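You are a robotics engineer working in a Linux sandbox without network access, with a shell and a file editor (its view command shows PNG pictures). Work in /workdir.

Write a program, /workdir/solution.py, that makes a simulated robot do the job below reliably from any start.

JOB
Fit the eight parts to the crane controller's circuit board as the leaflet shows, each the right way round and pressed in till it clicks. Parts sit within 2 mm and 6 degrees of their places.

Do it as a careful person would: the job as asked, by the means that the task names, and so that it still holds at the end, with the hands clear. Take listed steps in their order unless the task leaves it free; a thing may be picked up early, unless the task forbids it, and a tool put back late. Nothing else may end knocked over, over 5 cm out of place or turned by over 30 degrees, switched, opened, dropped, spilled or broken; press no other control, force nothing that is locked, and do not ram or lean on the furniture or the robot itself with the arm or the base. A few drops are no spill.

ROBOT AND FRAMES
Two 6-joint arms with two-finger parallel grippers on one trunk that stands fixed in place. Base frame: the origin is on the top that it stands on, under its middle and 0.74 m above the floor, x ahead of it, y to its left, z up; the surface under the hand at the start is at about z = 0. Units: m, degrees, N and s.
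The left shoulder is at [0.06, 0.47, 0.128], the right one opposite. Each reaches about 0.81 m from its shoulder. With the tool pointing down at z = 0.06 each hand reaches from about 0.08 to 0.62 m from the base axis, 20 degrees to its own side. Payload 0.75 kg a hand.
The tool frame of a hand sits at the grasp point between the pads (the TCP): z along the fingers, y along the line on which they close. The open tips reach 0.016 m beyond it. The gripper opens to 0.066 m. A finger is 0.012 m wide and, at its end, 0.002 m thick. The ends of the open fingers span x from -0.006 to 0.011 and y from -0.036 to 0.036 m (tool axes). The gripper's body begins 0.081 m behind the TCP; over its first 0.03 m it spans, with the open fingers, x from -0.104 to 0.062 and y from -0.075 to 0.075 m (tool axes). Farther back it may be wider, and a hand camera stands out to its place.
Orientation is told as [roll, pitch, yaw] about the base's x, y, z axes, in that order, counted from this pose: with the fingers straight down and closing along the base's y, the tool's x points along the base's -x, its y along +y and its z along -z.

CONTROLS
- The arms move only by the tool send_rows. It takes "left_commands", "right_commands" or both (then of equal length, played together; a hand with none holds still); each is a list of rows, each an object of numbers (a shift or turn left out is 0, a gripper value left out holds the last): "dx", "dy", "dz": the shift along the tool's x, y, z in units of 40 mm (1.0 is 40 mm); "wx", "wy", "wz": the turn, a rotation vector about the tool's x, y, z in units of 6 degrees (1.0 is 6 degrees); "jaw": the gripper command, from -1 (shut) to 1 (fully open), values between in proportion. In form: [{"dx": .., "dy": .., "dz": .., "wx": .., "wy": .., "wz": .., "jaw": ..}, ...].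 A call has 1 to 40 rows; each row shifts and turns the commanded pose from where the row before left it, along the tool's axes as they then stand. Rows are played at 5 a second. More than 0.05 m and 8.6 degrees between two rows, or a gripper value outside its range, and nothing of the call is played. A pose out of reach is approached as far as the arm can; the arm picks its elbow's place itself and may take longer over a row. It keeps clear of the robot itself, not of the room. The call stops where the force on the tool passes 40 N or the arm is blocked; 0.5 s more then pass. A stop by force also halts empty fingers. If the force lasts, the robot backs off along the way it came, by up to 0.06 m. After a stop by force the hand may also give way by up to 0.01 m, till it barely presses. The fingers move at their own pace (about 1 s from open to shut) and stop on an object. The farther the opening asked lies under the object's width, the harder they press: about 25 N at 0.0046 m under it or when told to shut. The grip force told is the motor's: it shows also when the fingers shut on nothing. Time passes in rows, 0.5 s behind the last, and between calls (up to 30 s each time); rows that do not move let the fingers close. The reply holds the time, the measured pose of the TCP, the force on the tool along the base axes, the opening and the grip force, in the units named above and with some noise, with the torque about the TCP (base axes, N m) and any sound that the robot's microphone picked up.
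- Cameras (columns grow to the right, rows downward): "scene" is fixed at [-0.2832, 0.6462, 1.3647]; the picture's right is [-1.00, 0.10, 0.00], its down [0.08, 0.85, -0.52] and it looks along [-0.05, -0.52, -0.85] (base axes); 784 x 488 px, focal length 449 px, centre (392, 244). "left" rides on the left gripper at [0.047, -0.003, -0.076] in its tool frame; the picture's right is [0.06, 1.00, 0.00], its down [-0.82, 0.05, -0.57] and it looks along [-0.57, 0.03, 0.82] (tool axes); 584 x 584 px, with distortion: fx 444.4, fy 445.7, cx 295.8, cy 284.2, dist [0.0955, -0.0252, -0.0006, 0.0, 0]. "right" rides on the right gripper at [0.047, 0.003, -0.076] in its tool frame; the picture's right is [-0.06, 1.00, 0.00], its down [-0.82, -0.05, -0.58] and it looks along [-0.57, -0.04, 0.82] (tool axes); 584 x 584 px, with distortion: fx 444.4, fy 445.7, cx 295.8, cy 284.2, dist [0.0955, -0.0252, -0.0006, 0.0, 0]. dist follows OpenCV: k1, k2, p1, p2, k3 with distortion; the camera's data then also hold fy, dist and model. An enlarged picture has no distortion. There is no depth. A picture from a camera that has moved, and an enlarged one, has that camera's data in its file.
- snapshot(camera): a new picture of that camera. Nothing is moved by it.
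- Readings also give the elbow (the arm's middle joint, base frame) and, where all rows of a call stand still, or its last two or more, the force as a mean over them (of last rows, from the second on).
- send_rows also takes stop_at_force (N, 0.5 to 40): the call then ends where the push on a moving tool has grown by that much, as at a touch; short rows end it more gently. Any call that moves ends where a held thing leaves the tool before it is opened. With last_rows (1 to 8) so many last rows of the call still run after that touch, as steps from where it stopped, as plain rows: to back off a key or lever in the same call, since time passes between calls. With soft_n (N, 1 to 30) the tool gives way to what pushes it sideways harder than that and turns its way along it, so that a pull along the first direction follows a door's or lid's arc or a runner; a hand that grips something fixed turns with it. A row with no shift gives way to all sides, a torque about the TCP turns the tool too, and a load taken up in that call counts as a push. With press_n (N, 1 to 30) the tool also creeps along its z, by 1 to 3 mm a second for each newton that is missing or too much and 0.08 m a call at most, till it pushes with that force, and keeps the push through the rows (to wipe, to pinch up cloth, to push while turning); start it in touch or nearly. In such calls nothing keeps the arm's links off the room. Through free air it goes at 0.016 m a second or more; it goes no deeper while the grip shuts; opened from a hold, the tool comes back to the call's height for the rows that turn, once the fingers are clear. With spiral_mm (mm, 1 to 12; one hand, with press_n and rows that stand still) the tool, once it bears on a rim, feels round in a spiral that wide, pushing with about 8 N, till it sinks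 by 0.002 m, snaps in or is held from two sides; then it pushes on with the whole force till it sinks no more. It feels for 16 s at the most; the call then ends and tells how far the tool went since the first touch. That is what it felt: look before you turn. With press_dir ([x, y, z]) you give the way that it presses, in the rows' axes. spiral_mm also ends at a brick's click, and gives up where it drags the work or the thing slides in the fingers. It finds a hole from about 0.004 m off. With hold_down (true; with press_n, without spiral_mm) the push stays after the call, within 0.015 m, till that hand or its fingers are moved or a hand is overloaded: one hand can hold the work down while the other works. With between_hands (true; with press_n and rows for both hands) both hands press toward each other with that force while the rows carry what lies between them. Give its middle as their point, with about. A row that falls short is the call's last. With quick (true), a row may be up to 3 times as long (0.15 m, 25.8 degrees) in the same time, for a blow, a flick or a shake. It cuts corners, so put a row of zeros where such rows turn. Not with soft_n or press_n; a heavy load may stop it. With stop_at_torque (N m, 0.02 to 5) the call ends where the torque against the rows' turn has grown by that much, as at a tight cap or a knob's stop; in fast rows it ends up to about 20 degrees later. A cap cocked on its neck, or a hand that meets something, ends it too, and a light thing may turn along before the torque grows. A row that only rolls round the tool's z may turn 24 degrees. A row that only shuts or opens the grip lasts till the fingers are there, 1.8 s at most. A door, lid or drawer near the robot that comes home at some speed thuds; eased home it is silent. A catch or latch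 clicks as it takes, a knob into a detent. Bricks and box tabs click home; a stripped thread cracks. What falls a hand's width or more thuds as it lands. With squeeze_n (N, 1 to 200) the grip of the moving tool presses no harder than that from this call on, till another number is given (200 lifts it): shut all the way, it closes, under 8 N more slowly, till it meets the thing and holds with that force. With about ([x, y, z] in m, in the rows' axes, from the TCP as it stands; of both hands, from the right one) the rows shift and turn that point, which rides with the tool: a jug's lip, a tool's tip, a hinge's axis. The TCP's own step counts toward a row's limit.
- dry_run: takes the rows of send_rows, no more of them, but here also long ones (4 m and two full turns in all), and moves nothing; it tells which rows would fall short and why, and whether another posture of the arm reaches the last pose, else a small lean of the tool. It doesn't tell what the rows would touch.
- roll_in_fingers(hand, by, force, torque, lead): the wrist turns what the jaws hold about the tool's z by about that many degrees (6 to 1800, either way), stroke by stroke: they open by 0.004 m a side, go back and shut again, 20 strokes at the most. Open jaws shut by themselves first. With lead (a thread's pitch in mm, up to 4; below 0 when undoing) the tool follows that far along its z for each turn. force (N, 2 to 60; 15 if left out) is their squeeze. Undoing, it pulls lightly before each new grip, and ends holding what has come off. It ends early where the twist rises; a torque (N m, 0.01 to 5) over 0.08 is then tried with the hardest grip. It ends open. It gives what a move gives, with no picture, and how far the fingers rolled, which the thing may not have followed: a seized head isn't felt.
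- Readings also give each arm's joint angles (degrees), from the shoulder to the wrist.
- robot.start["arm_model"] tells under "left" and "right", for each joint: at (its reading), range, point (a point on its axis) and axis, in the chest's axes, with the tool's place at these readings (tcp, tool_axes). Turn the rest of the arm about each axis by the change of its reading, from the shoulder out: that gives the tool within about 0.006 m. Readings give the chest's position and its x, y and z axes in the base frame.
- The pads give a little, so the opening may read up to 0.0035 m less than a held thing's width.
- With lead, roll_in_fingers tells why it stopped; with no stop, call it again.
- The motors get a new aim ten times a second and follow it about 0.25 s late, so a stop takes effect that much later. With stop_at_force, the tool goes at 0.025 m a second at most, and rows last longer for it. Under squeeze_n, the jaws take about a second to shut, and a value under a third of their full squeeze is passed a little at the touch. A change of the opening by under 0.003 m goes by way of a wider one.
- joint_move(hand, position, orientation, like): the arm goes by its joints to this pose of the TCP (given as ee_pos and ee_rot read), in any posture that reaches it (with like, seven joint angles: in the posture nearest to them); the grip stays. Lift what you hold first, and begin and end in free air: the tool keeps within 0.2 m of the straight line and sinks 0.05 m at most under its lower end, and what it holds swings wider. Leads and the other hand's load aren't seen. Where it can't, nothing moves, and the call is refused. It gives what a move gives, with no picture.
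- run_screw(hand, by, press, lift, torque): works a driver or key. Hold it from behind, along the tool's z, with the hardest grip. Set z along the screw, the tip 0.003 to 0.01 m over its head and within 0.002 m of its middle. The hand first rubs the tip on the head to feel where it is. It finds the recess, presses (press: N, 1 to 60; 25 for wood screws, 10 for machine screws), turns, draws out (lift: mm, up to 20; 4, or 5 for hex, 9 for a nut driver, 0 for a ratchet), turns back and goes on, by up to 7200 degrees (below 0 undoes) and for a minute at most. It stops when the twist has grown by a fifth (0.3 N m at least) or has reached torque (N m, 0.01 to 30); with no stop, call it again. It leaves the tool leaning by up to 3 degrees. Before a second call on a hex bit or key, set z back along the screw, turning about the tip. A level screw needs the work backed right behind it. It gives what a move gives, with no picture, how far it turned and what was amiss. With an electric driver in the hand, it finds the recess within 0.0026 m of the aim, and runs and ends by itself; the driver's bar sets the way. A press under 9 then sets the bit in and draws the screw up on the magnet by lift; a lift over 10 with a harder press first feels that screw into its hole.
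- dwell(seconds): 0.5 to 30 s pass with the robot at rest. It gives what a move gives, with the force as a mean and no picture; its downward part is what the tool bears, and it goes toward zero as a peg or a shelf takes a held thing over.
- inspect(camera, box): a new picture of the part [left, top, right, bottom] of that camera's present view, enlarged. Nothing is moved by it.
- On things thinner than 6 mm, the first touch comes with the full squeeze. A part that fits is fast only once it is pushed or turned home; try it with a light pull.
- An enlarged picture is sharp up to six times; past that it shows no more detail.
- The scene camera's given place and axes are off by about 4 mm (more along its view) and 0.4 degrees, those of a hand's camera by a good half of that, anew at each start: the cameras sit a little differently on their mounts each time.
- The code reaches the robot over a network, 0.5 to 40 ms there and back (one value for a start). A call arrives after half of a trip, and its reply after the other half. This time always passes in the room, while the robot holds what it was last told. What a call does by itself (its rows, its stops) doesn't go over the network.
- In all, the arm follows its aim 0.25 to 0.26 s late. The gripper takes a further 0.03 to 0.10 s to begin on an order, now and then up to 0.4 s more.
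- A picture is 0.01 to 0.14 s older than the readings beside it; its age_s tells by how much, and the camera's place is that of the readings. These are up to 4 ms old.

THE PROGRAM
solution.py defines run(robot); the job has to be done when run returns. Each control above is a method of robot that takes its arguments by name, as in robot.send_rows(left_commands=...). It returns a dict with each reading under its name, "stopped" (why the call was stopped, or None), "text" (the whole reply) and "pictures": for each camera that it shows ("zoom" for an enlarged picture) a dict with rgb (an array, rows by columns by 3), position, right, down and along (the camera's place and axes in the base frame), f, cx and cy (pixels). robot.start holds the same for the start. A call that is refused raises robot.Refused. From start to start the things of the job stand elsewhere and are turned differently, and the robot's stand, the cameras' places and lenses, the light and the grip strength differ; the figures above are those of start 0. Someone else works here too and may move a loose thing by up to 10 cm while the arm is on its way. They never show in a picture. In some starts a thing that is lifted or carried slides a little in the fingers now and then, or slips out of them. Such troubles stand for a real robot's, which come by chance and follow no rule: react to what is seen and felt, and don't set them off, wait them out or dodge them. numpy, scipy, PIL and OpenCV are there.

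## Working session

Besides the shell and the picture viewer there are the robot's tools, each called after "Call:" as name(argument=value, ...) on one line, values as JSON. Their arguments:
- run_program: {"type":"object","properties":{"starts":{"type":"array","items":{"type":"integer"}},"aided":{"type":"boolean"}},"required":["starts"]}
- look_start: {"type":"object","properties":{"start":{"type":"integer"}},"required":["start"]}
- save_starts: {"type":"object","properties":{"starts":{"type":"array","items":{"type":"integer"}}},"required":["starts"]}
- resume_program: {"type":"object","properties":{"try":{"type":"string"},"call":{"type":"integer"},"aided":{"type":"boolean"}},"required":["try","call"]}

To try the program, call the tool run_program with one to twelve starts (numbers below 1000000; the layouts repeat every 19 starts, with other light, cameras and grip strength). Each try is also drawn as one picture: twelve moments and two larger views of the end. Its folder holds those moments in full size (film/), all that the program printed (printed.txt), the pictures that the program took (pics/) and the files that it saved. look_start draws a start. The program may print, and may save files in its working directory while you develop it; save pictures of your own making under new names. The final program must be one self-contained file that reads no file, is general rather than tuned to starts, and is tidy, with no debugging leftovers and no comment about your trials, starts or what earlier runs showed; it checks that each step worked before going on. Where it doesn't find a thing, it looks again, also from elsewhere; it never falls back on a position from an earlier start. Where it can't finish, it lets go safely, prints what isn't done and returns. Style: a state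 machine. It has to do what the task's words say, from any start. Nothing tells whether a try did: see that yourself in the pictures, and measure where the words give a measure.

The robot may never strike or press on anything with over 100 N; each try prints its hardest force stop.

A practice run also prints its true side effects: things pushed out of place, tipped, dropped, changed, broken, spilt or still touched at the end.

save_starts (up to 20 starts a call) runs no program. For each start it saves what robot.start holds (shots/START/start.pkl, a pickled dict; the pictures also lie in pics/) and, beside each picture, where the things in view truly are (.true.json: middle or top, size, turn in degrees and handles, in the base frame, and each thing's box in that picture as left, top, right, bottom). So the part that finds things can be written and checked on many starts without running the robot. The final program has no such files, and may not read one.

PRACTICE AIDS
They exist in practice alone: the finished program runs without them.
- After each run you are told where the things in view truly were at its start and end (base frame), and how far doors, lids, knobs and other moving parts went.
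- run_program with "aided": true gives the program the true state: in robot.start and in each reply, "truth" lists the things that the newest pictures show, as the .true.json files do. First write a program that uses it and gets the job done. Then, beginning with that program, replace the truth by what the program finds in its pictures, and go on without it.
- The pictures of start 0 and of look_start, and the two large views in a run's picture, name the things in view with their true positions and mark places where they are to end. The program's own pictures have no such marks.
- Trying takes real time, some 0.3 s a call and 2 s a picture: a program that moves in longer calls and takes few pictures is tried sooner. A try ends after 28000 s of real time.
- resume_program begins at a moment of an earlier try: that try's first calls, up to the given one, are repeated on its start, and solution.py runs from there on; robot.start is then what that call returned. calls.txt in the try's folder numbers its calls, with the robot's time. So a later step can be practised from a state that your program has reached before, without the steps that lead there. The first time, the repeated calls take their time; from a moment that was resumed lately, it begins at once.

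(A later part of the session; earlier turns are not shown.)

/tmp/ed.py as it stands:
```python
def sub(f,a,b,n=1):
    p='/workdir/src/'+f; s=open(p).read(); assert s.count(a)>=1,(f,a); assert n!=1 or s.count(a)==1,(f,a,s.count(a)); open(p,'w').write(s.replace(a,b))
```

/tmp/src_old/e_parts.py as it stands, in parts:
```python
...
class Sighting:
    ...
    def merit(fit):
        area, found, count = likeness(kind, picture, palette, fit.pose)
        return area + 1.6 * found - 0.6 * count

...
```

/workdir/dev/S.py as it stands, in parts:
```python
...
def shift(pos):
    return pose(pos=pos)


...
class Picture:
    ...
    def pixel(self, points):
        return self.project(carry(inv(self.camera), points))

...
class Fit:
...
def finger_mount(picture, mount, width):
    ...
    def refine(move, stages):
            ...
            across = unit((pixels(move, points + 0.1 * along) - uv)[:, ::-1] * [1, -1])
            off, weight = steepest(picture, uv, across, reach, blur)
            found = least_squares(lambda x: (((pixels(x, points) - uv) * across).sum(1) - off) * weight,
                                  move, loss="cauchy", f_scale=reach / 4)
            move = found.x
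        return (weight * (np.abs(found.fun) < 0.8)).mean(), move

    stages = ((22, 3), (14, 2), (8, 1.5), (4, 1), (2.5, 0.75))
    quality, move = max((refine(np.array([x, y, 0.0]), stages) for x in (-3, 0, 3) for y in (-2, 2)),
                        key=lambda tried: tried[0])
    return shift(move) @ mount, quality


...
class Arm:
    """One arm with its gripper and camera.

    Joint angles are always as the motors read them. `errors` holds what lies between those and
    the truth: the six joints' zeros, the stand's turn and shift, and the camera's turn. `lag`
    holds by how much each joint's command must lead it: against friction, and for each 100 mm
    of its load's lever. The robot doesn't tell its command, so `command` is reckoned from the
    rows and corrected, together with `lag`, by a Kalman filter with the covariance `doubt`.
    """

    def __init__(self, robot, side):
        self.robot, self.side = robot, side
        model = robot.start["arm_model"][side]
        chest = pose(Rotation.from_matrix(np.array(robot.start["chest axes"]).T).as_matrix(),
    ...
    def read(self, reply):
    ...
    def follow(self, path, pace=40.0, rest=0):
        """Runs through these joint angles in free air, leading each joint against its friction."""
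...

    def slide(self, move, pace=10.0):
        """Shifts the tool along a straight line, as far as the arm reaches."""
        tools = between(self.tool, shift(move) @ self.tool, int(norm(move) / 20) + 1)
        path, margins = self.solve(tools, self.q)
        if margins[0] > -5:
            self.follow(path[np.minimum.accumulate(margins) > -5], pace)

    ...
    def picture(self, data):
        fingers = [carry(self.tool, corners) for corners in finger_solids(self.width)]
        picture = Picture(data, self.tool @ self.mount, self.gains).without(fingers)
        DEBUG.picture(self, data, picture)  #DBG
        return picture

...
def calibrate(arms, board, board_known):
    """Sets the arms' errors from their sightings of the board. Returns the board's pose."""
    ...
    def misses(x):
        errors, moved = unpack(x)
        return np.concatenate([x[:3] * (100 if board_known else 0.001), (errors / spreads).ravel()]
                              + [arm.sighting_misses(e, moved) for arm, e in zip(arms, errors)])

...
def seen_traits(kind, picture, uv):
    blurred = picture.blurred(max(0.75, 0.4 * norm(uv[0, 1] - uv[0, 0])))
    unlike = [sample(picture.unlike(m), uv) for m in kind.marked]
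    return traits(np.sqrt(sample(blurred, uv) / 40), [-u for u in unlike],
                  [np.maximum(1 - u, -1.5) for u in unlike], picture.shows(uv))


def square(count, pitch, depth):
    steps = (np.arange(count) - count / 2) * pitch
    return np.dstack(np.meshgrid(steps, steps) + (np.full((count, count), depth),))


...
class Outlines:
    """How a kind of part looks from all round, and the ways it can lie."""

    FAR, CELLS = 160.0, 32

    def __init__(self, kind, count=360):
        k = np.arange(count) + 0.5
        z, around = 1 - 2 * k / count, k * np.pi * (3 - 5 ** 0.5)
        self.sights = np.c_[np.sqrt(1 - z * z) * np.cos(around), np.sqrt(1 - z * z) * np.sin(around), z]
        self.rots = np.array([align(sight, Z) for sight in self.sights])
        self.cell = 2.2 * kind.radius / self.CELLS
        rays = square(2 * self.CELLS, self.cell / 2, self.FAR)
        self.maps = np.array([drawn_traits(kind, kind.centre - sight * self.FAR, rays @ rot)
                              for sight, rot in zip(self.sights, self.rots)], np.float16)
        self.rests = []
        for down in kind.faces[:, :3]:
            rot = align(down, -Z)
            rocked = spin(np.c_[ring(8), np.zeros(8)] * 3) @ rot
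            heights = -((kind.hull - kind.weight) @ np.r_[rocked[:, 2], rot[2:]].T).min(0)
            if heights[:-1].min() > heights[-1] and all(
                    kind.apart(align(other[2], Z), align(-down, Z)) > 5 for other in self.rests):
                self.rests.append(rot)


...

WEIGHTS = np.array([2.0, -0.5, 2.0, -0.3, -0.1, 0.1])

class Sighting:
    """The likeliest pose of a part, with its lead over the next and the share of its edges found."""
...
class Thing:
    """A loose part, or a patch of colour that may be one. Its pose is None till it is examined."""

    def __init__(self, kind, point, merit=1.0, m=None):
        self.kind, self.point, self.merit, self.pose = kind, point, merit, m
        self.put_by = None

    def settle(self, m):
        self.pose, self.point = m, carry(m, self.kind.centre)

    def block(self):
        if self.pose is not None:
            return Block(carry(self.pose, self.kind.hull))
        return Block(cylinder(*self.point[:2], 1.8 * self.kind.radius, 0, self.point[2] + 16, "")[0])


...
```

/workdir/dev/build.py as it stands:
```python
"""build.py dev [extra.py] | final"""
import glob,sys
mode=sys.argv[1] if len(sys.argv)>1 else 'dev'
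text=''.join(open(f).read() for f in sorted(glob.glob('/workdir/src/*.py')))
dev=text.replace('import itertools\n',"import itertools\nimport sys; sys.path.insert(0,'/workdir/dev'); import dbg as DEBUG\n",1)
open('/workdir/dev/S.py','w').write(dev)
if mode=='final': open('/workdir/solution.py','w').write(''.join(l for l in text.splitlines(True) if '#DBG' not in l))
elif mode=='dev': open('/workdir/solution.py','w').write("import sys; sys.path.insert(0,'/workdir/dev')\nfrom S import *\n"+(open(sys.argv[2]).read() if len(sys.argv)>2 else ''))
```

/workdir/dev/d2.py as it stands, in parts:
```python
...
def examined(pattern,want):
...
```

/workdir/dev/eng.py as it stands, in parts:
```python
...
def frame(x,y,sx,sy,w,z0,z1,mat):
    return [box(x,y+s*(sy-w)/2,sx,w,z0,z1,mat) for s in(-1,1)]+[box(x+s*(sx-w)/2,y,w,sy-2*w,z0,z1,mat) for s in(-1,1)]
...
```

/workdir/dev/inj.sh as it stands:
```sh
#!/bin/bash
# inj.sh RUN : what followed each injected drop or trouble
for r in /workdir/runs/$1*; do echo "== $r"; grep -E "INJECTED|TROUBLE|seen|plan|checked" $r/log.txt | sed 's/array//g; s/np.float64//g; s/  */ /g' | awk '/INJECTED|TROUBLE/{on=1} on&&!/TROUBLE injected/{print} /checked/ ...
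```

Call:
run_program(starts=[36,19,26,8], aided=true)

```text
start 36: the program ran to its end; ended at 1328 s after 825 calls; force stops 0; side effects: none; picture: runs/028_start36/film.png
truly, at the start (base frame, m): processor module middle [0.435, 0.055, 0.014], turned -107.0 degrees; display module middle [0.397, 0.227, 0.011], turned -75.0 degrees; motor driver middle [0.132, 0.162, 0.012], turned -171.0 degrees; motor driver middle [0.303, 0.188, 0.026], turned -131.0 degrees; relay middle [0.2, -0.065, 0.027], turned 68.0 degrees; terminal plug middle [0.2, -0.01, 0.025], turned -94.0 degrees; cartridge fuse middle [0.369, -0.181, 0.025], turned 130.0 degrees; speed knob middle [0.356, -0.268, 0.021], turned 132.0 degrees; controller circuit board middle [0.288, -0.035, 0.028], turned -90.0 degrees; circuit kit board middle [0.3, -0.035, 0.009], turned -90.0 degrees; circuit leaflet middle [0.58, 0.008, 0.133], turned -89.0 degrees; teal club t-shirt middle [0.401, 0.381, 0.038], its own corners (two of the hem, then the upper outer ends) [[0.319, 0.394, 0.002], [0.411, 0.408, 0.002], [0.42, 0.281, 0.001], [0.345, 0.457, 0.002]], the middle of its top edge [0.491, 0.322, 0.001], 16% lying open; teal club t-shirt middle [0.404, -0.506, 0.035], its own corners (two of the hem, then the upper outer ends) [[0.431, -0.55, 0.001], [0.393, -0.51, 0.001], [0.429, -0.396, 0.001], [0.438, -0.477, 0.001]], the middle of its top edge [0.423, -0.483, 0.066], 16% lying open
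truly, at the end (base frame, m): processor module middle [0.261, 0.02, 0.033], turned -90.0 degrees; display module middle [0.315, 0.02, 0.035], turned -90.0 degrees; motor driver middle [0.261, -0.035, 0.037], turned -90.0 degrees; motor driver middle [0.315, -0.035, 0.037], turned -90.0 degrees; relay middle [0.315, -0.073, 0.039], turned -91.0 degrees; terminal plug middle [0.315, -0.107, 0.036], turned -91.0 degrees; cartridge fuse middle [0.261, -0.108, 0.036], turned -89.0 degrees; speed knob middle [0.261, -0.073, 0.04], turned 75.0 degrees; teal club t-shirt middle [0.401, 0.381, 0.038], its own corners (two of the hem, then the upper outer ends) [[0.319, 0.394, 0.002], [0.411, 0.408, 0.002], [0.42, 0.281, 0.001], [0.345, 0.457, 0.002]], the middle of its top edge [0.491, 0.322, 0.001], 16% lying open; teal club t-shirt middle [0.404, -0.506, 0.035], its own corners (two of the hem, then the upper outer ends) [[0.431, -0.55, 0.001], [0.393, -0.51, 0.001], [0.429, -0.396, 0.001], [0.438, -0.477, 0.001]], the middle of its top edge [0.423, -0.483, 0.066], 16% lying open; folded club t-shirt middle [0.09, -0.713, 0.031], turned -89.0 degrees; folded club t-shirt middle [0.099, -0.708, 0.01], turned -91.0 degrees; controller circuit board middle [0.287, -0.035, 0.028], turned -90.0 degrees
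Setback: injected
Setback: injected
Setback: the board is not to be seen
Setback: the motor driver is not gripped as meant
Setback: injected
Setback: injected
Setback: the terminal plug is not where it was
Setback: injected
Setback: injected
All eight parts are fitted.

start 19: the program ran to its end; ended at 909 s after 576 calls; force stops 0; side effects: none; picture: runs/028_start19/film.png
truly, at the start (base frame, m): processor module middle [0.288, 0.1, 0.022], turned -180.0 degrees; display module middle [0.395, -0.012, 0.024], turned -148.0 degrees; motor driver middle [0.201, 0.185, 0.026], turned -158.0 degrees; motor driver middle [0.391, 0.252, 0.012], turned -38.0 degrees; relay middle [0.139, -0.167, 0.009], turned 41.0 degrees; terminal plug middle [0.397, -0.217, 0.025], turned -90.0 degrees; cartridge fuse middle [0.337, -0.178, 0.025], turned -172.0 degrees; speed knob middle [0.464, -0.07, 0.008], turned -21.0 degrees; controller circuit board middle [0.288, -0.035, 0.028], turned -90.0 degrees; circuit kit board middle [0.3, -0.035, 0.009], turned -90.0 degrees; circuit leaflet middle [0.571, -0.05, 0.133], turned -92.0 degrees; teal club t-shirt middle [0.401, 0.381, 0.038], its own corners (two of the hem, then the upper outer ends) [[0.319, 0.394, 0.002], [0.411, 0.408, 0.002], [0.42, 0.281, 0.001], [0.345, 0.457, 0.002]], the middle of its top edge [0.491, 0.322, 0.001], 16% lying open; teal club t-shirt middle [0.404, -0.507, 0.035], its own corners (two of the hem, then the upper outer ends) [[0.43, -0.55, 0.001], [0.393, -0.51, 0.001], [0.429, -0.397, 0.001], [0.438, -0.477, 0.001]], the middle of its top edge [0.423, -0.483, 0.066], 16% lying open
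truly, at the end (base frame, m): processor module middle [0.261, 0.02, 0.033], turned -90.0 degrees; display module middle [0.315, 0.02, 0.035], turned -90.0 degrees; motor driver middle [0.315, -0.035, 0.037], turned -90.0 degrees; motor driver middle [0.261, -0.035, 0.037], turned -90.0 degrees; relay middle [0.315, -0.073, 0.039], turned -91.0 degrees; terminal plug middle [0.316, -0.107, 0.036], turned -91.0 degrees; cartridge fuse middle [0.262, -0.107, 0.036], turned 90.0 degrees; speed knob middle [0.261, -0.073, 0.04], turned -15.0 degrees; teal club t-shirt middle [0.401, 0.381, 0.038], its own corners (two of the hem, then the upper outer ends) [[0.319, 0.394, 0.002], [0.411, 0.408, 0.002], [0.42, 0.281, 0.001], [0.345, 0.457, 0.002]], the middle of its top edge [0.491, 0.322, 0.001], 16% lying open; teal club t-shirt middle [0.404, -0.507, 0.035], its own corners (two of the hem, then the upper outer ends) [[0.43, -0.55, 0.001], [0.393, -0.51, 0.001], [0.429, -0.397, 0.001], [0.438, -0.477, 0.001]], the middle of its top edge [0.423, -0.483, 0.066], 16% lying open; folded club t-shirt middle [0.09, -0.713, 0.031], turned -89.0 degrees; folded club t-shirt middle [0.098, -0.708, 0.01], turned -91.0 degrees; controller circuit board middle [0.287, -0.035, 0.028], turned -90.0 degrees
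Setback: the board is not to be seen
Setback: injected
Setback: injected
Setback: injected
All eight parts are fitted.

start 26: the program ran to its end; ended at 1140 s after 706 calls; force stops 0; side effects: none; picture: runs/028_start26/film.png
truly, at the start (base frame, m): processor module middle [0.143, 0.05, 0.022], turned -21.0 degrees; terminal plug middle [0.086, -0.085, 0.025], turned 60.0 degrees; cartridge fuse middle [0.15, -0.212, 0.025], turned 95.0 degrees; speed knob middle [0.062, -0.251, 0.008], turned -28.0 degrees; teal club t-shirt middle [0.301, 0.331, 0.038], its own corners (two of the hem, then the upper outer ends) [[0.219, 0.344, 0.002], [0.311, 0.358, 0.002], [0.32, 0.231, 0.001], [0.245, 0.407, 0.002]], the middle of its top edge [0.391, 0.272, 0.001], 16% lying open; teal club t-shirt middle [0.304, -0.556, 0.035], its own corners (two of the hem, then the upper outer ends) [[0.331, -0.6, 0.001], [0.293, -0.56, 0.001], [0.329, -0.446, 0.001], [0.338, -0.527, 0.001]], the middle of its top edge [0.323, -0.533, 0.066], 16% lying open; circuit leaflet middle [0.478, -0.111, 0.133], turned -90.0 degrees; track kit board middle [0.265, 0.405, -0.18], turned -90.0 degrees; controller circuit board middle [0.188, -0.085, 0.028], turned -90.0 degrees; circuit kit board middle [0.2, -0.085, 0.009], turned -90.0 degrees
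truly, at the end (base frame, m): processor module middle [0.161, -0.03, 0.033], turned -90.0 degrees; display module middle [0.215, -0.03, 0.035], turned -90.0 degrees; motor driver middle [0.161, -0.086, 0.037], turned -90.0 degrees; motor driver middle [0.215, -0.086, 0.037], turned -90.0 degrees; relay middle [0.215, -0.124, 0.039], turned -90.0 degrees; terminal plug middle [0.215, -0.157, 0.036], turned -91.0 degrees; cartridge fuse middle [0.161, -0.158, 0.036], turned -90.0 degrees; speed knob middle [0.161, -0.124, 0.04], turned -26.0 degrees; teal club t-shirt middle [0.301, 0.331, 0.038], its own corners (two of the hem, then the upper outer ends) [[0.219, 0.344, 0.002], [0.311, 0.358, 0.002], [0.32, 0.231, 0.001], [0.245, 0.407, 0.002]], the middle of its top edge [0.391, 0.272, 0.001], 16% lying open; teal club t-shirt middle [0.304, -0.556, 0.035], its own corners (two of the hem, then the upper outer ends) [[0.331, -0.6, 0.001], [0.293, -0.56, 0.001], [0.329, -0.446, 0.001], [0.338, -0.527, 0.001]], the middle of its top edge [0.323, -0.533, 0.066], 16% lying open; controller circuit board middle [0.187, -0.086, 0.028], turned -90.0 degrees; circuit kit board middle [0.2, -0.085, 0.009], turned -90.0 degrees; circuit leaflet middle [0.478, -0.111, 0.133], turned -90.0 degrees; track kit board middle [0.265, 0.405, -0.18], turned -90.0 degrees
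truly, parts that move: brown carton left bottom flap turns from 90 (shut) to 0 (open) degrees: 0 at the start, 0 to 0 on the way, 0 at the end; brown carton left wall turns from 90 (shut) to 0 (open) degrees: 2 at the start, 2 to 2 on the way, 2 at the end; brown carton front bottom flap turns from 90 (shut) to 0 (open) degrees: 0 at the start, 0 to 0 on the way, 0 at the end
Setback: the right arm stopped in row 6 (right hand): the held thing left the tool
Setback: injected
Setback: injected
Setback: injected
Setback: injected
All eight parts are fitted.

start 8: the program ran to its end; ended at 824 s after 520 calls; force stops 0; side effects: none; picture: runs/028_start8/film.png
truly, at the start (base frame, m): processor module middle [0.314, 0.128, 0.022], turned 71.0 degrees; display module middle [0.128, 0.251, 0.01], turned 65.0 degrees; motor driver middle [0.094, 0.065, 0.026], turned -151.0 degrees; motor driver middle [0.355, 0.22, 0.012], turned -92.0 degrees; relay middle [0.037, 0.116, 0.009], turned 24.0 degrees; terminal plug middle [0.306, -0.184, 0.025], turned -39.0 degrees; controller circuit board middle [0.188, -0.035, 0.028], turned -90.0 degrees; circuit leaflet middle [0.481, -0.056, 0.133], turned -90.0 degrees; circuit kit board middle [0.2, -0.035, 0.009], turned -90.0 degrees; teal club t-shirt middle [0.301, 0.381, 0.038], its own corners (two of the hem, then the upper outer ends) [[0.219, 0.394, 0.002], [0.311, 0.408, 0.002], [0.32, 0.281, 0.001], [0.245, 0.457, 0.002]], the middle of its top edge [0.391, 0.322, 0.001], 16% lying open
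truly, at the end (base frame, m): processor module middle [0.162, 0.02, 0.033], turned -90.0 degrees; display module middle [0.216, 0.02, 0.035], turned -90.0 degrees; motor driver middle [0.162, -0.036, 0.037], turned -90.0 degrees; motor driver middle [0.216, -0.035, 0.037], turned -90.0 degrees; relay middle [0.216, -0.074, 0.039], turned -90.0 degrees; terminal plug middle [0.216, -0.107, 0.036], turned -90.0 degrees; cartridge fuse middle [0.162, -0.108, 0.036], turned 91.0 degrees; speed knob middle [0.162, -0.074, 0.04], turned -18.0 degrees; teal club t-shirt middle [0.301, 0.381, 0.038], its own corners (two of the hem, then the upper outer ends) [[0.219, 0.394, 0.002], [0.311, 0.408, 0.002], [0.32, 0.281, 0.001], [0.245, 0.457, 0.002]], the middle of its top edge [0.391, 0.322, 0.001], 16% lying open; teal club t-shirt middle [0.304, -0.507, 0.035], its own corners (two of the hem, then the upper outer ends) [[0.33, -0.55, 0.001], [0.293, -0.51, 0.001], [0.329, -0.397, 0.001], [0.338, -0.477, 0.001]], the middle of its top edge [0.323, -0.483, 0.066], 16% lying open; controller circuit board middle [0.188, -0.035, 0.028], turned -90.0 degrees; folded club t-shirt middle [-0.01, -0.713, 0.031], turned -89.0 degrees; folded club t-shirt middle [-0.002, -0.708, 0.01], turned -91.0 degrees; circuit kit board middle [0.2, -0.035, 0.009], turned -90.0 degrees
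Setback: injected
Setback: the relay is not where it was
Setback: injected
All eight parts are fitted.
```

```bash
cd /workdir; dev/inj.sh 028_start36 150 | head -70; grep -c regain_board runs/028_*/log.txt
```

```text
== /workdir/runs/028_start36
[188 307s] INJECTED motor driver None 0.00
[199 321s] seen [('motor ', 359, 73, 0.79)] (([263., -32., 38.]), 2, 83, 'low 26.7') TRUE ('motor ', ([260., -33., 39.]), 0.0, 83)
[199 321s] plan motor driver right down at [394. -59. 15.] rest 0 width 22 37 slant 23 54 roll 5
[226 363s] seen [('motor ', 449, 60, 0.76)] (([392., -60., 25.]), 120, 0, 'low 12.8') TRUE ('motor ', ([389., -59., 26.]), 120.0, 0)
[226 363s] plan motor driver right fits width 22 37 slant 0 0 
[294 466s] INJECTED board shift
[298 474s] INJECTED motor driver None 0.10
[310 497s] seen [('motor ', 319, 138, 0.76)] (([240., -19., 37.]), -93, 179, 'low 24.8') TRUE ('motor ', ([237., -19., 37.]), -92.0, 180)
[310 497s] plan motor driver right down at [408. -79. 29.] rest 108 width 22 37 slant 22 48 roll 0
[328 525s] seen [('motor ', 345, 186, 0.84)] (([401., -69., 23.]), 30, 109, 'low 12.5') TRUE ('motor ', ([397., -69., 24.]), 30.0, 109)
[328 525s] plan motor driver right down at [405. -74. 19.] rest 0 width 22 37 slant 27 54 roll 28
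[347 553s] seen [('motor ', 417, 61, 0.74)] (([406., -77., 25.]), 31, 0, 'low 12.7') TRUE ('motor ', ([404., -76., 26.]), 31.0, 0)
[347 553s] plan motor driver right fits width 14 29 slant 0 0 
[359 577s] TROUBLE the board is not to be seen 
[415 671s] seen [('relay', -72, 0, 0.16), ('speed ', 250, 141, 0.75)] (([ 357., -269., 21.]), -122, 0, 'low 13.2') TRUE ('speed ', ([ 356., -268., 21.
[419 682s] seen [('motor ', -59, 12, 0.12), ('cartri', 263, 150, 0.83)] (([ 370., -182., 24.]), 130, 1, 'low 12.4') TRUE ('cartri', ([ 369., -181., 25
[423 692s] seen [('relay', 219, 13, 0.78)] (([202., -65., 26.]), 68, 0, 'low 13.0') TRUE ('relay', ([200., -65., 27.]), 68.0, 0)
[425 694s] seen [('relay', 218, 13, 0.79)] (([202., -65., 26.]), 68, 0, 'low 12.9') TRUE ('relay', ([200., -65., 27.]), 68.0, 0)
[429 702s] seen [('termin', 316, 185, 0.81)] (([202., -10., 24.]), -94, 0, 'low 13.0') TRUE ('termin', ([200., -10., 25.]), -94.0, 0)
[433 710s] seen [('motor ', 465, 83, 0.77)] (([401., -69., 25.]), -119, 0, 'low 12.5') TRUE ('motor ', ([399., -69., 26.]), -119.0, 0)
[433 710s] plan motor driver right fits width 14 29 slant 0 0 
[443 725s] TROUBLE the motor driver is not gripped as meant 
[455 744s] seen [('motor ', 416, 43, 0.74)] (([379., -11., 25.]), -121, 0, 'low 13.2') TRUE ('motor ', ([378., -10., 26.]), -121.0, 0)
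[455 744s] plan motor driver right fits width 14 29 slant 0 0 
[497 799s] INJECTED relay None 0.10
[508 813s] seen [('relay', 251, 12, 0.82)] (([293., -71., 39.]), -90, 0, 'low 25.1') TRUE ('relay', ([291., -70., 39.]), -90.0, 0)
[510 818s] seen [('relay', 235, 10, 0.81)] (([293., -70., 39.]), -90, 0, 'low 25.1') TRUE ('relay', ([291., -70., 39.]), -90.0, 0)
[512 827s] seen [('relay', 223, 12, 0.8)] (([293., -70., 38.]), -90, 0, 'low 24.8') TRUE ('relay', ([291., -70., 39.]), -90.0, 0)
[512 827s] plan relay right fits width 17 32 slant 0 0 
[552 876s] INJECTED terminal plug None 0.20
[563 890s] seen [('termin', 8, 34, 0.15)] (([ 292., -101., 40.]), 164, 175, 'low 29.1') TRUE ('termin', ([297., -50., 36.]), 43.0, 180)
[567 899s] seen [('termin', 182, 65, 0.52)] (([299., -51., 36.]), 43, 180, 'low 24.3') TRUE ('motor ', ([262., -35., 37.]), -90.0, 0)
[567 899s] plan terminal plug left down at [392. -45. 22.] rest 90 width 22 30 slant 53 36 roll 1
[570 911s] TROUBLE the terminal plug is not where it was 
[575 919s] seen [('termin', 97, 24, 0.33)] (([297., -50., 37.]), 44, 179, 'low 25.8') TRUE ('termin', ([297., -50., 36.]), 43.0, 180)
[580 933s] seen [('termin', 56, 6, 0.23)] (([300., -56., 37.]), 56, 174, 'low 25.0') TRUE ('relay', ([316., -74., 39.]), -90.0, 1)
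[584 941s] seen [('termin', 208, 30, 0.64)] (([298., -51., 36.]), 43, 180, 'low 24.6') TRUE ('termin', ([297., -50., 36.]), 43.0, 180)
[584 941s] plan terminal plug left down at [392. -45. 23.] rest 90 width 22 30 slant 45 42 roll 2
[607 981s] seen [('termin', 360, 154, 0.8)] (([393., -54., 21.]), -20, 90, 'low 12.9') TRUE ('termin', ([391., -53., 22.]), 91.0, 90)
[607 981s] plan terminal plug right down at [392. -58. 14.] rest 0 width 22 37 slant 30 54 roll 5
[626 1016s] seen [('termin', 379, 210, 0.81)] (([392., -60., 24.]), -59, 0, 'low 13.2') TRUE ('termin', ([390., -59., 25.]), -59.0, 0)
[626 1016s] plan terminal plug right fits width 22 37 slant 0 0 
[673 1080s] INJECTED cartridge fuse None 11.00
[685 1095s] seen [('cartri', 279, 175, 0.93)] (([392., -55., 24.]), 88, 0, 'low 12.7') TRUE ('cartri', ([390., -54., 25.]), -91.0, 0)
[685 1095s] plan cartridge fuse right fits width 12 27 slant 0 0 
[732 1160s] INJECTED speed knob None 0.00
[743 1180s] seen [('speed ', 189, 146, 0.68)] (([ 291., -104., 33.]), 175, 179, 'low 25.5') TRUE ('speed ', ([ 290., -103., 33.]), -89.0, 180)
[743 1180s] plan speed knob right down at [395. -64. 25.] rest 89 width 20 35 slant 37 48 roll 8
[771 1228s] seen [('speed ', 202, 96, 0.72)] (([394., -60., 23.]), 30, 90, 'low 13.4') TRUE ('speed ', ([393., -59., 23.]), 30.0, 90)
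[771 1228s] plan speed knob left down at [392. -55. 17.] rest 0 width 20 35 slant 30 42 roll 17
[793 1269s] seen [('speed ', 244, 128, 0.76)] (([392., -55., 21.]), 26, 0, 'low 13.6') TRUE ('speed ', ([390., -54., 21.]), 162.0, 0)
[793 1269s] plan speed knob right fits width 20 35 slant 0 0 
runs/028_start19/log.txt:1
runs/028_start26/log.txt:0
runs/028_start36/log.txt:1
runs/028_start8/log.txt:0
```

```bash
cd /workdir; python dev/build.py final; wc solution.py; grep -n -i -E "DEBUG|DBG|truth|start [0-9]|trial|earlier run|open\(" solution.py; python -m pyflakes solution.py 2>&1 | head; awk 'length>120' solution.py | wc -l; python -c "import ast;ast.parse(open('solution.py').read())"; cp solution.py /tmp/solution_029.py
```

```text
  2192  13174 107375 solution.py
653:    the truth: the six joints' zeros, the stand's turn and shift, and the camera's turn. `lag`
python3.13: No module named pyflakes
2
```

```bash
cd /workdir; cat > dev/unused.py <<'E'
import ast,re,collections,sys
src=open('/workdir/solution.py').read(); t=ast.parse(src)
loads=collections.Counter(); attrs=collections.Counter()
for n in ast.walk(t):
    if isinstance(n,ast.Name) and isinstance(n.ctx,ast.Load): loads[n.id]+=1
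    if isinstance(n,ast.Attribute) and isinstance(n.ctx,ast.Load): attrs[n.attr]+=1
for n in t.body:
    if isinstance(n,(ast.FunctionDef,ast.ClassDef)) and not loads[n.name]: print('unused top',n.name)
    if isinstance(n,ast.Assign):
        for x in ast.walk(n):
            if isinstance(x,ast.Name) and isinstance(x.ctx,ast.Store) and not loads[x.id]: print('unused const',x.id)
    if isinstance(n,(ast.Import,ast.ImportFrom)):
        for a in n.names:
            if not loads[a.asname or a.name]: print('unused import',a.name)
    if isinstance(n,ast.ClassDef):
        for f in n.body:
            if isinstance(f,ast.FunctionDef) and not f.name.startswith('__') and not attrs[f.name]: print('unused method',n.name,f.name)
for n in ast.walk(t):
    if isinstance(n,ast.Attribute) and isinstance(n.ctx,ast.Store) and not attrs[n.attr]: print('unread attr',n.attr,n.lineno)
    if isinstance(n,ast.FunctionDef):
        l={x.id for x in ast.walk(n) if isinstance(x,ast.Name) and isinstance(x.ctx,ast.Load)}
        s={x.id for x in ast.walk(n) if isinstance(x,ast.Name) and isinstance(x.ctx,ast.Store)}|{a.arg for a in n.args.args}
        for v in s-l-{'_','self'}: print('unused local',n.name,v)
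        # defaults never overridden
        names=[a.arg for a in n.args.args if a.arg!='self']; nd=len(n.args.defaults)
        if nd:
            nm=n.name
            if nm=='__init__': nm=next(c.name for c in t.body if isinstance(c,ast.ClassDef) and n in c.body)
            calls=[c for c in ast.walk(t) if isinstance(c,ast.Call) and (getattr(c.func,'id',None)==nm or getattr(c.func,'attr',None)==nm)]
            for k in range(len(names)-nd,len(names)):
                if not any(len(c.args)>k or any(isinstance(a,ast.Starred) for a in c.args) or any(w.arg==names[k] for w in c.keywords) for c in calls): print('default never set',nm,names[k])
E
python dev/unused.py; awk 'length>120{print FILENAME":"NR": "$0}' solution.py; grep -n "#" solution.py | grep -v "# ----" | head -40; grep -n "calibrate(\|finger_mount(" -r src dev/*.py | grep -v "^dev/S.py" | head
```

```text
unused top run
default never set slide pace
default never set Outlines count
default never set Thing m
solution.py:1152:     merits = drawings.merits(seen_traits(kind, picture, picture.pixel(eye + square(4 * cells, cell / 2, far) @ frame.T)))
solution.py:1168:         found.append(Sighting(kind, fit.pose, signs @ WEIGHTS - 2 * off @ fit.prior @ off, 0, signs[0] / max(signs[1], 30)))
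165:# The board's frame lies on the middle of its top, x along it toward the power socket.
166:# A part's frame lies under its middle, with the board's axes once it is fitted.
330:# Sections through a finger: z, least and greatest x, inner and outer y beyond half the opening.
348:# Hue, its tolerance, and the ranges of saturation and brightness.
642:STIFFNESS = np.array([5.0, 4.9, 4.3, 0.8, 0.9, 0.5])  # N m a degree
681:    # -- kinematics
769:    # -- moving
908:    # -- looking
1178:# The leaflet's frame lies under the middle of its foot, x the way it leans.
1727:    # -- getting about
1771:    # -- looking
1895:    # -- states
src/c_vision.py:240:def finger_mount(picture, mount, width):
src/d_arm.py:310:def calibrate(arms, board, board_known):
src/h_job.py:86:        room.board = calibrate(self.arms, room.board, False)
src/h_job.py:212:            arm.plain_mount = finger_mount(picture, arm.plain_mount, arm.width)[0]
dev/t1.py:15:        a.plain_mount,q=finger_mount(Picture(r.start['pictures'][h],np.eye(4)),a.plain_mount,66); print(h,a.plain_mount[:3,3],round(q,2))
dev/t1.py:24:    t=time.time(); B=calibrate(list(A.values()),B,False); print('\n',time.time()-t,B[:3,3],heading(B[:3,0]),e['t']['centre'])
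dev/t3.py:10:for h,a in A.items(): a.plain_mount,q=finger_mount(Picture(r.start['pictures'][h],np.eye(4)),a.plain_mount,66)
dev/t3.py:23:B=calibrate(list(A.values()),B,False)
```

```bash
cd /workdir; grep -n "Thing(" dev/*.py | grep -v "^dev/S.py" | head; python - <<'E'
exec(open('/tmp/ed.py').read())
sub('c_vision.py','''    quality, move = max((refine(np.array([x, y, 0.0]), stages) for x in (-3, 0, 3) for y in (-2, 2)),
                        key=lambda tried: tried[0])
    return shift(move) @ mount, quality
''','''    _, best = max((refine(np.array([x, y, 0.0]), stages) for x in (-3, 0, 3) for y in (-2, 2)),
                  key=lambda tried: tried[0])
    return shift(best) @ mount
''')
sub('h_job.py','arm.width)[0]\n        return self.find_board','arm.width)\n        return self.find_board')
sub('h_job.py','calibrate(self.arms, room.board, False)','calibrate(self.arms, room.board)')
sub('d_arm.py','def calibrate(arms, board, board_known):','def calibrate(arms, board):')
sub('d_arm.py','x[:3] * (100 if board_known else 0.001)','x[:3] / 1000')
sub('d_arm.py','''what lies between those and
    the truth: the six joints' zeros, the stand's turn and shift, and the camera's turn. `lag`
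    holds by''','''what lies between those and
    the real arm: the six joints' zeros, the stand's turn and shift, and the camera's turn. `lag`
    holds by''')
sub('d_arm.py','def slide(self, move, pace=10.0):','def slide(self, move):')
sub('d_arm.py','self.follow(path[np.minimum.accumulate(margins) > -5], pace)','self.follow(path[np.minimum.accumulate(margins) > -5], 10.0)')
sub('e_parts.py','''    FAR, CELLS = 160.0, 32

    def __init__(self, kind, count=360):
        k = np.arange(count) + 0.5
        z, around = 1 - 2 * k / count, k''','''    FAR, CELLS, SIGHTS = 160.0, 32, 360

    def __init__(self, kind):
        k = np.arange(self.SIGHTS) + 0.5
        z, around = 1 - 2 * k / self.SIGHTS, k''')
sub('f_room.py','''    def __init__(self, kind, point, merit=1.0, m=None):
        self.kind, self.point, self.merit, self.pose = kind, point, merit, m
        self.put_by = None
''','''    def __init__(self, kind, point, merit=1.0):
        self.kind, self.point, self.merit = kind, point, merit
        self.pose = self.put_by = None
''')
sub('f_room.py','''    """A loose part, or a patch of colour that may be one. Its pose is None till it is examined."""
''','''    """A loose part, or a patch of colour that may be one.

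    pose: None till it is examined. put_by: the plan by which it has just been put down, if any.
    """
''')
sub('e_parts.py','''    merits = drawings.merits(seen_traits(kind, picture, picture.pixel(eye + square(4 * cells, cell / 2, far) @ frame.T)))
''','''    window = picture.pixel(eye + square(4 * cells, cell / 2, far) @ frame.T)
    merits = drawings.merits(seen_traits(kind, picture, window))
''')
sub('e_parts.py','''        found.append(Sighting(kind, fit.pose, signs @ WEIGHTS - 2 * off @ fit.prior @ off, 0, signs[0] / max(signs[1], 30)))
''','''        merit = signs @ WEIGHTS - 2 * off @ fit.prior @ off
        found.append(Sighting(kind, fit.pose, merit, 0, signs[0] / max(signs[1], 30)))
''')
sub('e_parts.py','''WEIGHTS = np.array(''','''# What each of the measures of likeness counts toward a pose's merit.
WEIGHTS = np.array(''')
E
python dev/build.py final; python dev/unused.py; awk 'length>120' solution.py | wc -l; cp solution.py /tmp/solution_029.py; md5sum solution.py
```

```text
dev/t4.py:23:            room.things.append(Thing(k,c,1,m))
dev/t5.py:14:        th=Thing(k,None); th.settle(shift(-np.clip(room.hovering(k,m),-6,6)*Z)@m); room.things.append(th)
dev/t6.py:23:        th=Thing(k,None); th.settle(m); room.things.append(th)
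dev/x_data.py:26:        job.room.things = [Thing(kind_of(n), np.array(t["centre"]) * 1000) for n, t in known.items()]
unused top run
0
8a424d8f92ec8b8d341b527c28fd7eb7  solution.py
```

Call:
run_program(starts=[41,42,43,44,45,46])

```text
start 41: the program ran to its end; ended at 718 s after 452 calls; force stops 0; side effects: none; picture: runs/029_start41/film.png
truly, at the start (base frame, m): processor module middle [0.406, 0.067, 0.022], turned -21.0 degrees; display module middle [0.415, 0.233, 0.011], turned 117.0 degrees; motor driver middle [0.4, 0.018, 0.026], turned -177.0 degrees; motor driver middle [0.466, -0.122, 0.011], turned 67.0 degrees; relay middle [0.359, -0.221, 0.027], turned 156.0 degrees; terminal plug middle [0.253, -0.347, 0.011], turned -109.0 degrees; cartridge fuse middle [0.165, -0.218, 0.011], turned 87.0 degrees; speed knob middle [0.194, -0.334, 0.008], turned 61.0 degrees; controller circuit board middle [0.288, -0.035, 0.028], turned -90.0 degrees; circuit kit board middle [0.3, -0.035, 0.009], turned -90.0 degrees; circuit leaflet middle [0.576, -0.046, 0.133], turned -90.0 degrees; teal club t-shirt middle [0.404, -0.507, 0.035], its own corners (two of the hem, then the upper outer ends) [[0.43, -0.55, 0.001], [0.393, -0.51, 0.001], [0.429, -0.397, 0.001], [0.438, -0.477, 0.001]], the middle of its top edge [0.423, -0.483, 0.066], 16% lying open; teal club t-shirt middle [0.401, 0.381, 0.038], its own corners (two of the hem, then the upper outer ends) [[0.319, 0.394, 0.002], [0.411, 0.408, 0.002], [0.42, 0.281, 0.001], [0.345, 0.457, 0.002]], the middle of its top edge [0.491, 0.322, 0.001], 16% lying open
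truly, at the end (base frame, m): processor module middle [0.261, 0.02, 0.033], turned -90.0 degrees; display module middle [0.315, 0.02, 0.035], turned -90.0 degrees; motor driver middle [0.315, -0.036, 0.037], turned -90.0 degrees; motor driver middle [0.261, -0.036, 0.037], turned -91.0 degrees; relay middle [0.315, -0.074, 0.039], turned -90.0 degrees; terminal plug middle [0.315, -0.108, 0.036], turned -91.0 degrees; cartridge fuse middle [0.261, -0.108, 0.036], turned 91.0 degrees; speed knob middle [0.261, -0.074, 0.04], turned -17.0 degrees; teal club t-shirt middle [0.401, 0.381, 0.038], its own corners (two of the hem, then the upper outer ends) [[0.319, 0.394, 0.002], [0.411, 0.408, 0.002], [0.42, 0.281, 0.001], [0.345, 0.457, 0.002]], the middle of its top edge [0.491, 0.322, 0.001], 16% lying open; teal club t-shirt middle [0.404, -0.507, 0.035], its own corners (two of the hem, then the upper outer ends) [[0.43, -0.55, 0.001], [0.393, -0.51, 0.001], [0.429, -0.397, 0.001], [0.438, -0.477, 0.001]], the middle of its top edge [0.423, -0.483, 0.066], 16% lying open; folded club t-shirt middle [0.09, -0.713, 0.031], turned -89.0 degrees; folded club t-shirt middle [0.098, -0.708, 0.01], turned -91.0 degrees; controller circuit board middle [0.287, -0.036, 0.028], turned -90.0 degrees
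All eight parts are fitted.

start 42: the program ran to its end; ended at 605 s after 373 calls; force stops 0; side effects: none; picture: runs/029_start42/film.png
truly, at the start (base frame, m): processor module middle [0.327, 0.238, 0.008], turned -178.0 degrees; display module middle [0.091, 0.001, 0.024], turned 70.0 degrees; motor driver middle [0.296, 0.048, 0.026], turned 55.0 degrees; motor driver middle [0.082, -0.117, 0.026], turned -39.0 degrees; relay middle [0.097, -0.314, 0.014], turned -148.0 degrees; terminal plug middle [0.162, -0.28, 0.025], turned 178.0 degrees; speed knob middle [0.026, -0.16, 0.008], turned -42.0 degrees; controller circuit board middle [0.188, -0.035, 0.028], turned -90.0 degrees; circuit leaflet middle [0.474, -0.035, 0.133], turned -90.0 degrees; circuit kit board middle [0.2, -0.035, 0.009], turned -90.0 degrees; teal club t-shirt middle [0.304, -0.507, 0.035], its own corners (two of the hem, then the upper outer ends) [[0.33, -0.55, 0.001], [0.293, -0.51, 0.001], [0.329, -0.397, 0.001], [0.338, -0.477, 0.001]], the middle of its top edge [0.323, -0.483, 0.066], 16% lying open; teal club t-shirt middle [0.301, 0.381, 0.038], its own corners (two of the hem, then the upper outer ends) [[0.219, 0.394, 0.002], [0.311, 0.408, 0.002], [0.32, 0.281, 0.001], [0.245, 0.457, 0.002]], the middle of its top edge [0.391, 0.322, 0.001], 16% lying open
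truly, at the end (base frame, m): processor module middle [0.162, 0.02, 0.033], turned -90.0 degrees; display module middle [0.216, 0.02, 0.035], turned -90.0 degrees; motor driver middle [0.216, -0.035, 0.037], turned -90.0 degrees; motor driver middle [0.162, -0.036, 0.037], turned -90.0 degrees; relay middle [0.216, -0.074, 0.039], turned -90.0 degrees; terminal plug middle [0.216, -0.107, 0.036], turned -90.0 degrees; cartridge fuse middle [0.162, -0.108, 0.036], turned 91.0 degrees; speed knob middle [0.162, -0.074, 0.04], turned 72.0 degrees; teal club t-shirt middle [0.301, 0.381, 0.038], its own corners (two of the hem, then the upper outer ends) [[0.219, 0.394, 0.002], [0.311, 0.408, 0.002], [0.32, 0.281, 0.001], [0.245, 0.457, 0.002]], the middle of its top edge [0.391, 0.322, 0.001], 16% lying open; teal club t-shirt middle [0.304, -0.507, 0.035], its own corners (two of the hem, then the upper outer ends) [[0.33, -0.55, 0.001], [0.293, -0.51, 0.001], [0.329, -0.397, 0.001], [0.338, -0.477, 0.001]], the middle of its top edge [0.323, -0.483, 0.066], 16% lying open; controller circuit board middle [0.188, -0.036, 0.028], turned -90.0 degrees; folded club t-shirt middle [-0.01, -0.713, 0.031], turned -89.0 degrees; folded club t-shirt middle [-0.002, -0.708, 0.01], turned -91.0 degrees; circuit kit board middle [0.2, -0.035, 0.009], turned -90.0 degrees
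All eight parts are fitted.

start 43: the program ran to its end; ended at 474 s after 302 calls; force stops 0; side effects: none; picture: runs/029_start43/film.png
truly, at the start (base frame, m): processor module middle [0.3, -0.062, 0.022], turned -7.0 degrees; display module middle [0.357, 0.23, 0.01], turned 132.0 degrees; motor driver middle [0.341, 0.002, 0.012], turned -173.0 degrees; motor driver middle [0.171, 0.126, 0.026], turned -49.0 degrees; relay middle [0.282, -0.193, 0.027], turned -149.0 degrees; terminal plug middle [0.23, -0.336, 0.011], turned -27.0 degrees; cartridge fuse middle [0.296, 0.029, 0.025], turned 130.0 degrees; speed knob middle [0.311, -0.114, 0.021], turned 59.0 degrees; circuit leaflet middle [0.476, -0.073, 0.133], turned -92.0 degrees; controller circuit board middle [0.188, -0.035, 0.028], turned -90.0 degrees; circuit kit board middle [0.2, -0.035, 0.009], turned -90.0 degrees; teal club t-shirt middle [0.301, 0.381, 0.038], its own corners (two of the hem, then the upper outer ends) [[0.219, 0.394, 0.002], [0.311, 0.408, 0.002], [0.32, 0.281, 0.001], [0.245, 0.457, 0.002]], the middle of its top edge [0.391, 0.322, 0.001], 16% lying open; teal club t-shirt middle [0.304, -0.506, 0.035], its own corners (two of the hem, then the upper outer ends) [[0.331, -0.55, 0.001], [0.293, -0.51, 0.001], [0.329, -0.396, 0.001], [0.338, -0.477, 0.001]], the middle of its top edge [0.323, -0.483, 0.066], 16% lying open
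truly, at the end (base frame, m): processor module middle [0.162, 0.019, 0.033], turned -90.0 degrees; display module middle [0.216, 0.02, 0.035], turned -90.0 degrees; motor driver middle [0.162, -0.035, 0.037], turned -90.0 degrees; motor driver middle [0.216, -0.035, 0.037], turned -90.0 degrees; relay middle [0.216, -0.074, 0.039], turned -90.0 degrees; terminal plug middle [0.216, -0.107, 0.036], turned -90.0 degrees; cartridge fuse middle [0.162, -0.107, 0.036], turned -89.0 degrees; speed knob middle [0.162, -0.073, 0.04], turned 119.0 degrees; teal club t-shirt middle [0.301, 0.381, 0.038], its own corners (two of the hem, then the upper outer ends) [[0.219, 0.394, 0.002], [0.311, 0.408, 0.002], [0.32, 0.281, 0.001], [0.245, 0.457, 0.002]], the middle of its top edge [0.391, 0.322, 0.001], 16% lying open; teal club t-shirt middle [0.304, -0.506, 0.035], its own corners (two of the hem, then the upper outer ends) [[0.331, -0.55, 0.001], [0.293, -0.51, 0.001], [0.329, -0.396, 0.001], [0.338, -0.477, 0.001]], the middle of its top edge [0.323, -0.483, 0.066], 16% lying open; folded club t-shirt middle [-0.01, -0.713, 0.031], turned -89.0 degrees; folded club t-shirt middle [-0.001, -0.708, 0.01], turned -91.0 degrees; controller circuit board middle [0.188, -0.035, 0.028], turned -90.0 degrees; circuit kit board middle [0.2, -0.035, 0.009], turned -90.0 degrees
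All eight parts are fitted.

start 44: the program ran to its end; ended at 582 s after 386 calls; force stops 0; side effects: none; picture: runs/029_start44/film.png
truly, at the start (base frame, m): processor module middle [0.251, 0.184, 0.009], turned -47.0 degrees; display module middle [0.178, 0.091, 0.024], turned 31.0 degrees; motor driver middle [0.193, -0.084, 0.026], turned 26.0 degrees; motor driver middle [0.414, 0.105, 0.026], turned 33.0 degrees; relay middle [0.182, -0.363, 0.009], turned -123.0 degrees; terminal plug middle [0.263, -0.353, 0.011], turned -158.0 degrees; speed knob middle [0.195, 0.032, 0.021], turned -173.0 degrees; controller circuit board middle [0.288, -0.085, 0.028], turned -90.0 degrees; circuit leaflet middle [0.552, -0.039, 0.133], turned -90.0 degrees; circuit kit board middle [0.3, -0.085, 0.009], turned -90.0 degrees; teal club t-shirt middle [0.401, 0.331, 0.038], its own corners (two of the hem, then the upper outer ends) [[0.319, 0.344, 0.002], [0.411, 0.358, 0.002], [0.42, 0.231, 0.001], [0.345, 0.407, 0.002]], the middle of its top edge [0.491, 0.272, 0.001], 16% lying open; teal club t-shirt middle [0.404, -0.557, 0.035], its own corners (two of the hem, then the upper outer ends) [[0.43, -0.6, 0.001], [0.393, -0.56, 0.001], [0.429, -0.447, 0.001], [0.438, -0.527, 0.001]], the middle of its top edge [0.423, -0.533, 0.066], 16% lying open
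truly, at the end (base frame, m): processor module middle [0.262, -0.03, 0.033], turned -90.0 degrees; display module middle [0.316, -0.031, 0.035], turned -90.0 degrees; motor driver middle [0.262, -0.086, 0.037], turned -89.0 degrees; motor driver middle [0.316, -0.085, 0.037], turned -89.0 degrees; relay middle [0.316, -0.124, 0.039], turned -90.0 degrees; terminal plug middle [0.316, -0.157, 0.036], turned -89.0 degrees; cartridge fuse middle [0.262, -0.158, 0.036], turned 91.0 degrees; speed knob middle [0.262, -0.124, 0.04], turned 0.0 degrees; teal club t-shirt middle [0.401, 0.331, 0.038], its own corners (two of the hem, then the upper outer ends) [[0.319, 0.344, 0.002], [0.411, 0.358, 0.002], [0.42, 0.231, 0.001], [0.345, 0.407, 0.002]], the middle of its top edge [0.491, 0.272, 0.001], 16% lying open; teal club t-shirt middle [0.404, -0.557, 0.035], its own corners (two of the hem, then the upper outer ends) [[0.43, -0.6, 0.001], [0.393, -0.56, 0.001], [0.429, -0.447, 0.001], [0.438, -0.527, 0.001]], the middle of its top edge [0.423, -0.533, 0.066], 16% lying open; controller circuit board middle [0.288, -0.086, 0.028], turned -90.0 degrees; circuit kit board middle [0.3, -0.085, 0.009], turned -90.0 degrees; folded club t-shirt middle [0.09, -0.763, 0.031], turned -89.0 degrees; folded club t-shirt middle [0.098, -0.758, 0.01], turned -91.0 degrees
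Setback: the left arm stopped in row 4 (left hand): the held thing left the tool
All eight parts are fitted.

start 45: the program ran to its end; ended at 812 s after 532 calls; force stops 0; side effects: none; picture: runs/029_start45/film.png
truly, at the start (base frame, m): processor module middle [0.143, 0.05, 0.022], turned -21.0 degrees; display module middle [0.192, 0.227, 0.01], turned -37.0 degrees; motor driver middle [0.353, 0.198, 0.011], turned -154.0 degrees; motor driver middle [0.359, 0.017, 0.011], turned 146.0 degrees; relay middle [0.116, -0.353, 0.014], turned -75.0 degrees; terminal plug middle [0.086, -0.085, 0.025], turned 60.0 degrees; controller circuit board middle [0.188, -0.085, 0.028], turned -90.0 degrees; circuit kit board middle [0.2, -0.085, 0.009], turned -90.0 degrees; circuit leaflet middle [0.478, -0.111, 0.133], turned -90.0 degrees; teal club t-shirt middle [0.301, 0.331, 0.038], its own corners (two of the hem, then the upper outer ends) [[0.219, 0.344, 0.002], [0.311, 0.358, 0.002], [0.32, 0.231, 0.001], [0.245, 0.407, 0.002]], the middle of its top edge [0.391, 0.272, 0.001], 16% lying open; teal club t-shirt middle [0.304, -0.556, 0.035], its own corners (two of the hem, then the upper outer ends) [[0.331, -0.6, 0.001], [0.293, -0.56, 0.001], [0.329, -0.446, 0.001], [0.338, -0.527, 0.001]], the middle of its top edge [0.323, -0.533, 0.066], 16% lying open
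truly, at the end (base frame, m): processor module middle [0.162, -0.031, 0.033], turned -90.0 degrees; display module middle [0.216, -0.03, 0.035], turned -90.0 degrees; motor driver middle [0.216, -0.085, 0.037], turned -90.0 degrees; motor driver middle [0.162, -0.085, 0.037], turned -89.0 degrees; relay middle [0.216, -0.124, 0.039], turned -90.0 degrees; terminal plug middle [0.216, -0.157, 0.036], turned -90.0 degrees; cartridge fuse middle [0.162, -0.158, 0.036], turned 91.0 degrees; speed knob middle [0.162, -0.123, 0.04], turned -26.0 degrees; teal club t-shirt middle [0.301, 0.331, 0.038], its own corners (two of the hem, then the upper outer ends) [[0.219, 0.344, 0.002], [0.311, 0.358, 0.002], [0.32, 0.231, 0.001], [0.245, 0.407, 0.002]], the middle of its top edge [0.391, 0.272, 0.001], 16% lying open; teal club t-shirt middle [0.304, -0.556, 0.035], its own corners (two of the hem, then the upper outer ends) [[0.331, -0.6, 0.001], [0.293, -0.56, 0.001], [0.329, -0.446, 0.001], [0.338, -0.527, 0.001]], the middle of its top edge [0.323, -0.533, 0.066], 16% lying open; controller circuit board middle [0.188, -0.085, 0.028], turned -90.0 degrees; circuit kit board middle [0.2, -0.085, 0.009], turned -90.0 degrees; circuit leaflet middle [0.478, -0.111, 0.133], turned -90.0 degrees
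All eight parts are fitted.

start 46: the program ran to its end; ended at 662 s after 425 calls; force stops 0; side effects: none; picture: runs/029_start46/film.png
truly, at the start (base frame, m): processor module middle [0.314, 0.128, 0.022], turned 71.0 degrees; display module middle [0.128, 0.251, 0.01], turned 65.0 degrees; motor driver middle [0.094, 0.065, 0.026], turned -151.0 degrees; motor driver middle [0.355, 0.22, 0.012], turned -92.0 degrees; relay middle [0.037, 0.116, 0.009], turned 24.0 degrees; circuit leaflet middle [0.481, -0.056, 0.133], turned -90.0 degrees; teal club t-shirt middle [0.301, 0.381, 0.038], its own corners (two of the hem, then the upper outer ends) [[0.219, 0.394, 0.002], [0.311, 0.408, 0.002], [0.32, 0.281, 0.001], [0.245, 0.457, 0.002]], the middle of its top edge [0.391, 0.322, 0.001], 16% lying open; controller circuit board middle [0.188, -0.035, 0.028], turned -90.0 degrees; circuit kit board middle [0.2, -0.035, 0.009], turned -90.0 degrees
truly, at the end (base frame, m): processor module middle [0.162, 0.02, 0.033], turned -90.0 degrees; display module middle [0.216, 0.02, 0.035], turned -91.0 degrees; motor driver middle [0.216, -0.036, 0.037], turned -90.0 degrees; motor driver middle [0.162, -0.036, 0.037], turned -90.0 degrees; relay middle [0.216, -0.074, 0.039], turned -90.0 degrees; terminal plug middle [0.216, -0.107, 0.036], turned -90.0 degrees; cartridge fuse middle [0.162, -0.107, 0.036], turned 90.0 degrees; speed knob middle [0.162, -0.074, 0.04], turned -18.0 degrees; teal club t-shirt middle [0.301, 0.381, 0.038], its own corners (two of the hem, then the upper outer ends) [[0.219, 0.394, 0.002], [0.311, 0.408, 0.002], [0.32, 0.281, 0.001], [0.245, 0.457, 0.002]], the middle of its top edge [0.391,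 0.322, 0.001], 16% lying open; teal club t-shirt middle [0.304, -0.507, 0.035], its own corners (two of the hem, then the upper outer ends) [[0.33, -0.55, 0.001], [0.293, -0.51, 0.001], [0.329, -0.397, 0.001], [0.338, -0.477, 0.001]], the middle of its top edge [0.323, -0.483, 0.066], 16% lying open; controller circuit board middle [0.188, -0.036, 0.028], turned -90.0 degrees; folded club t-shirt middle [-0.01, -0.713, 0.031], turned -89.0 degrees; circuit kit board middle [0.2, -0.035, 0.009], turned -90.0 degrees; folded club t-shirt middle [-0.002, -0.708, 0.01], turned -91.0 degrees
All eight parts are fitted.
```

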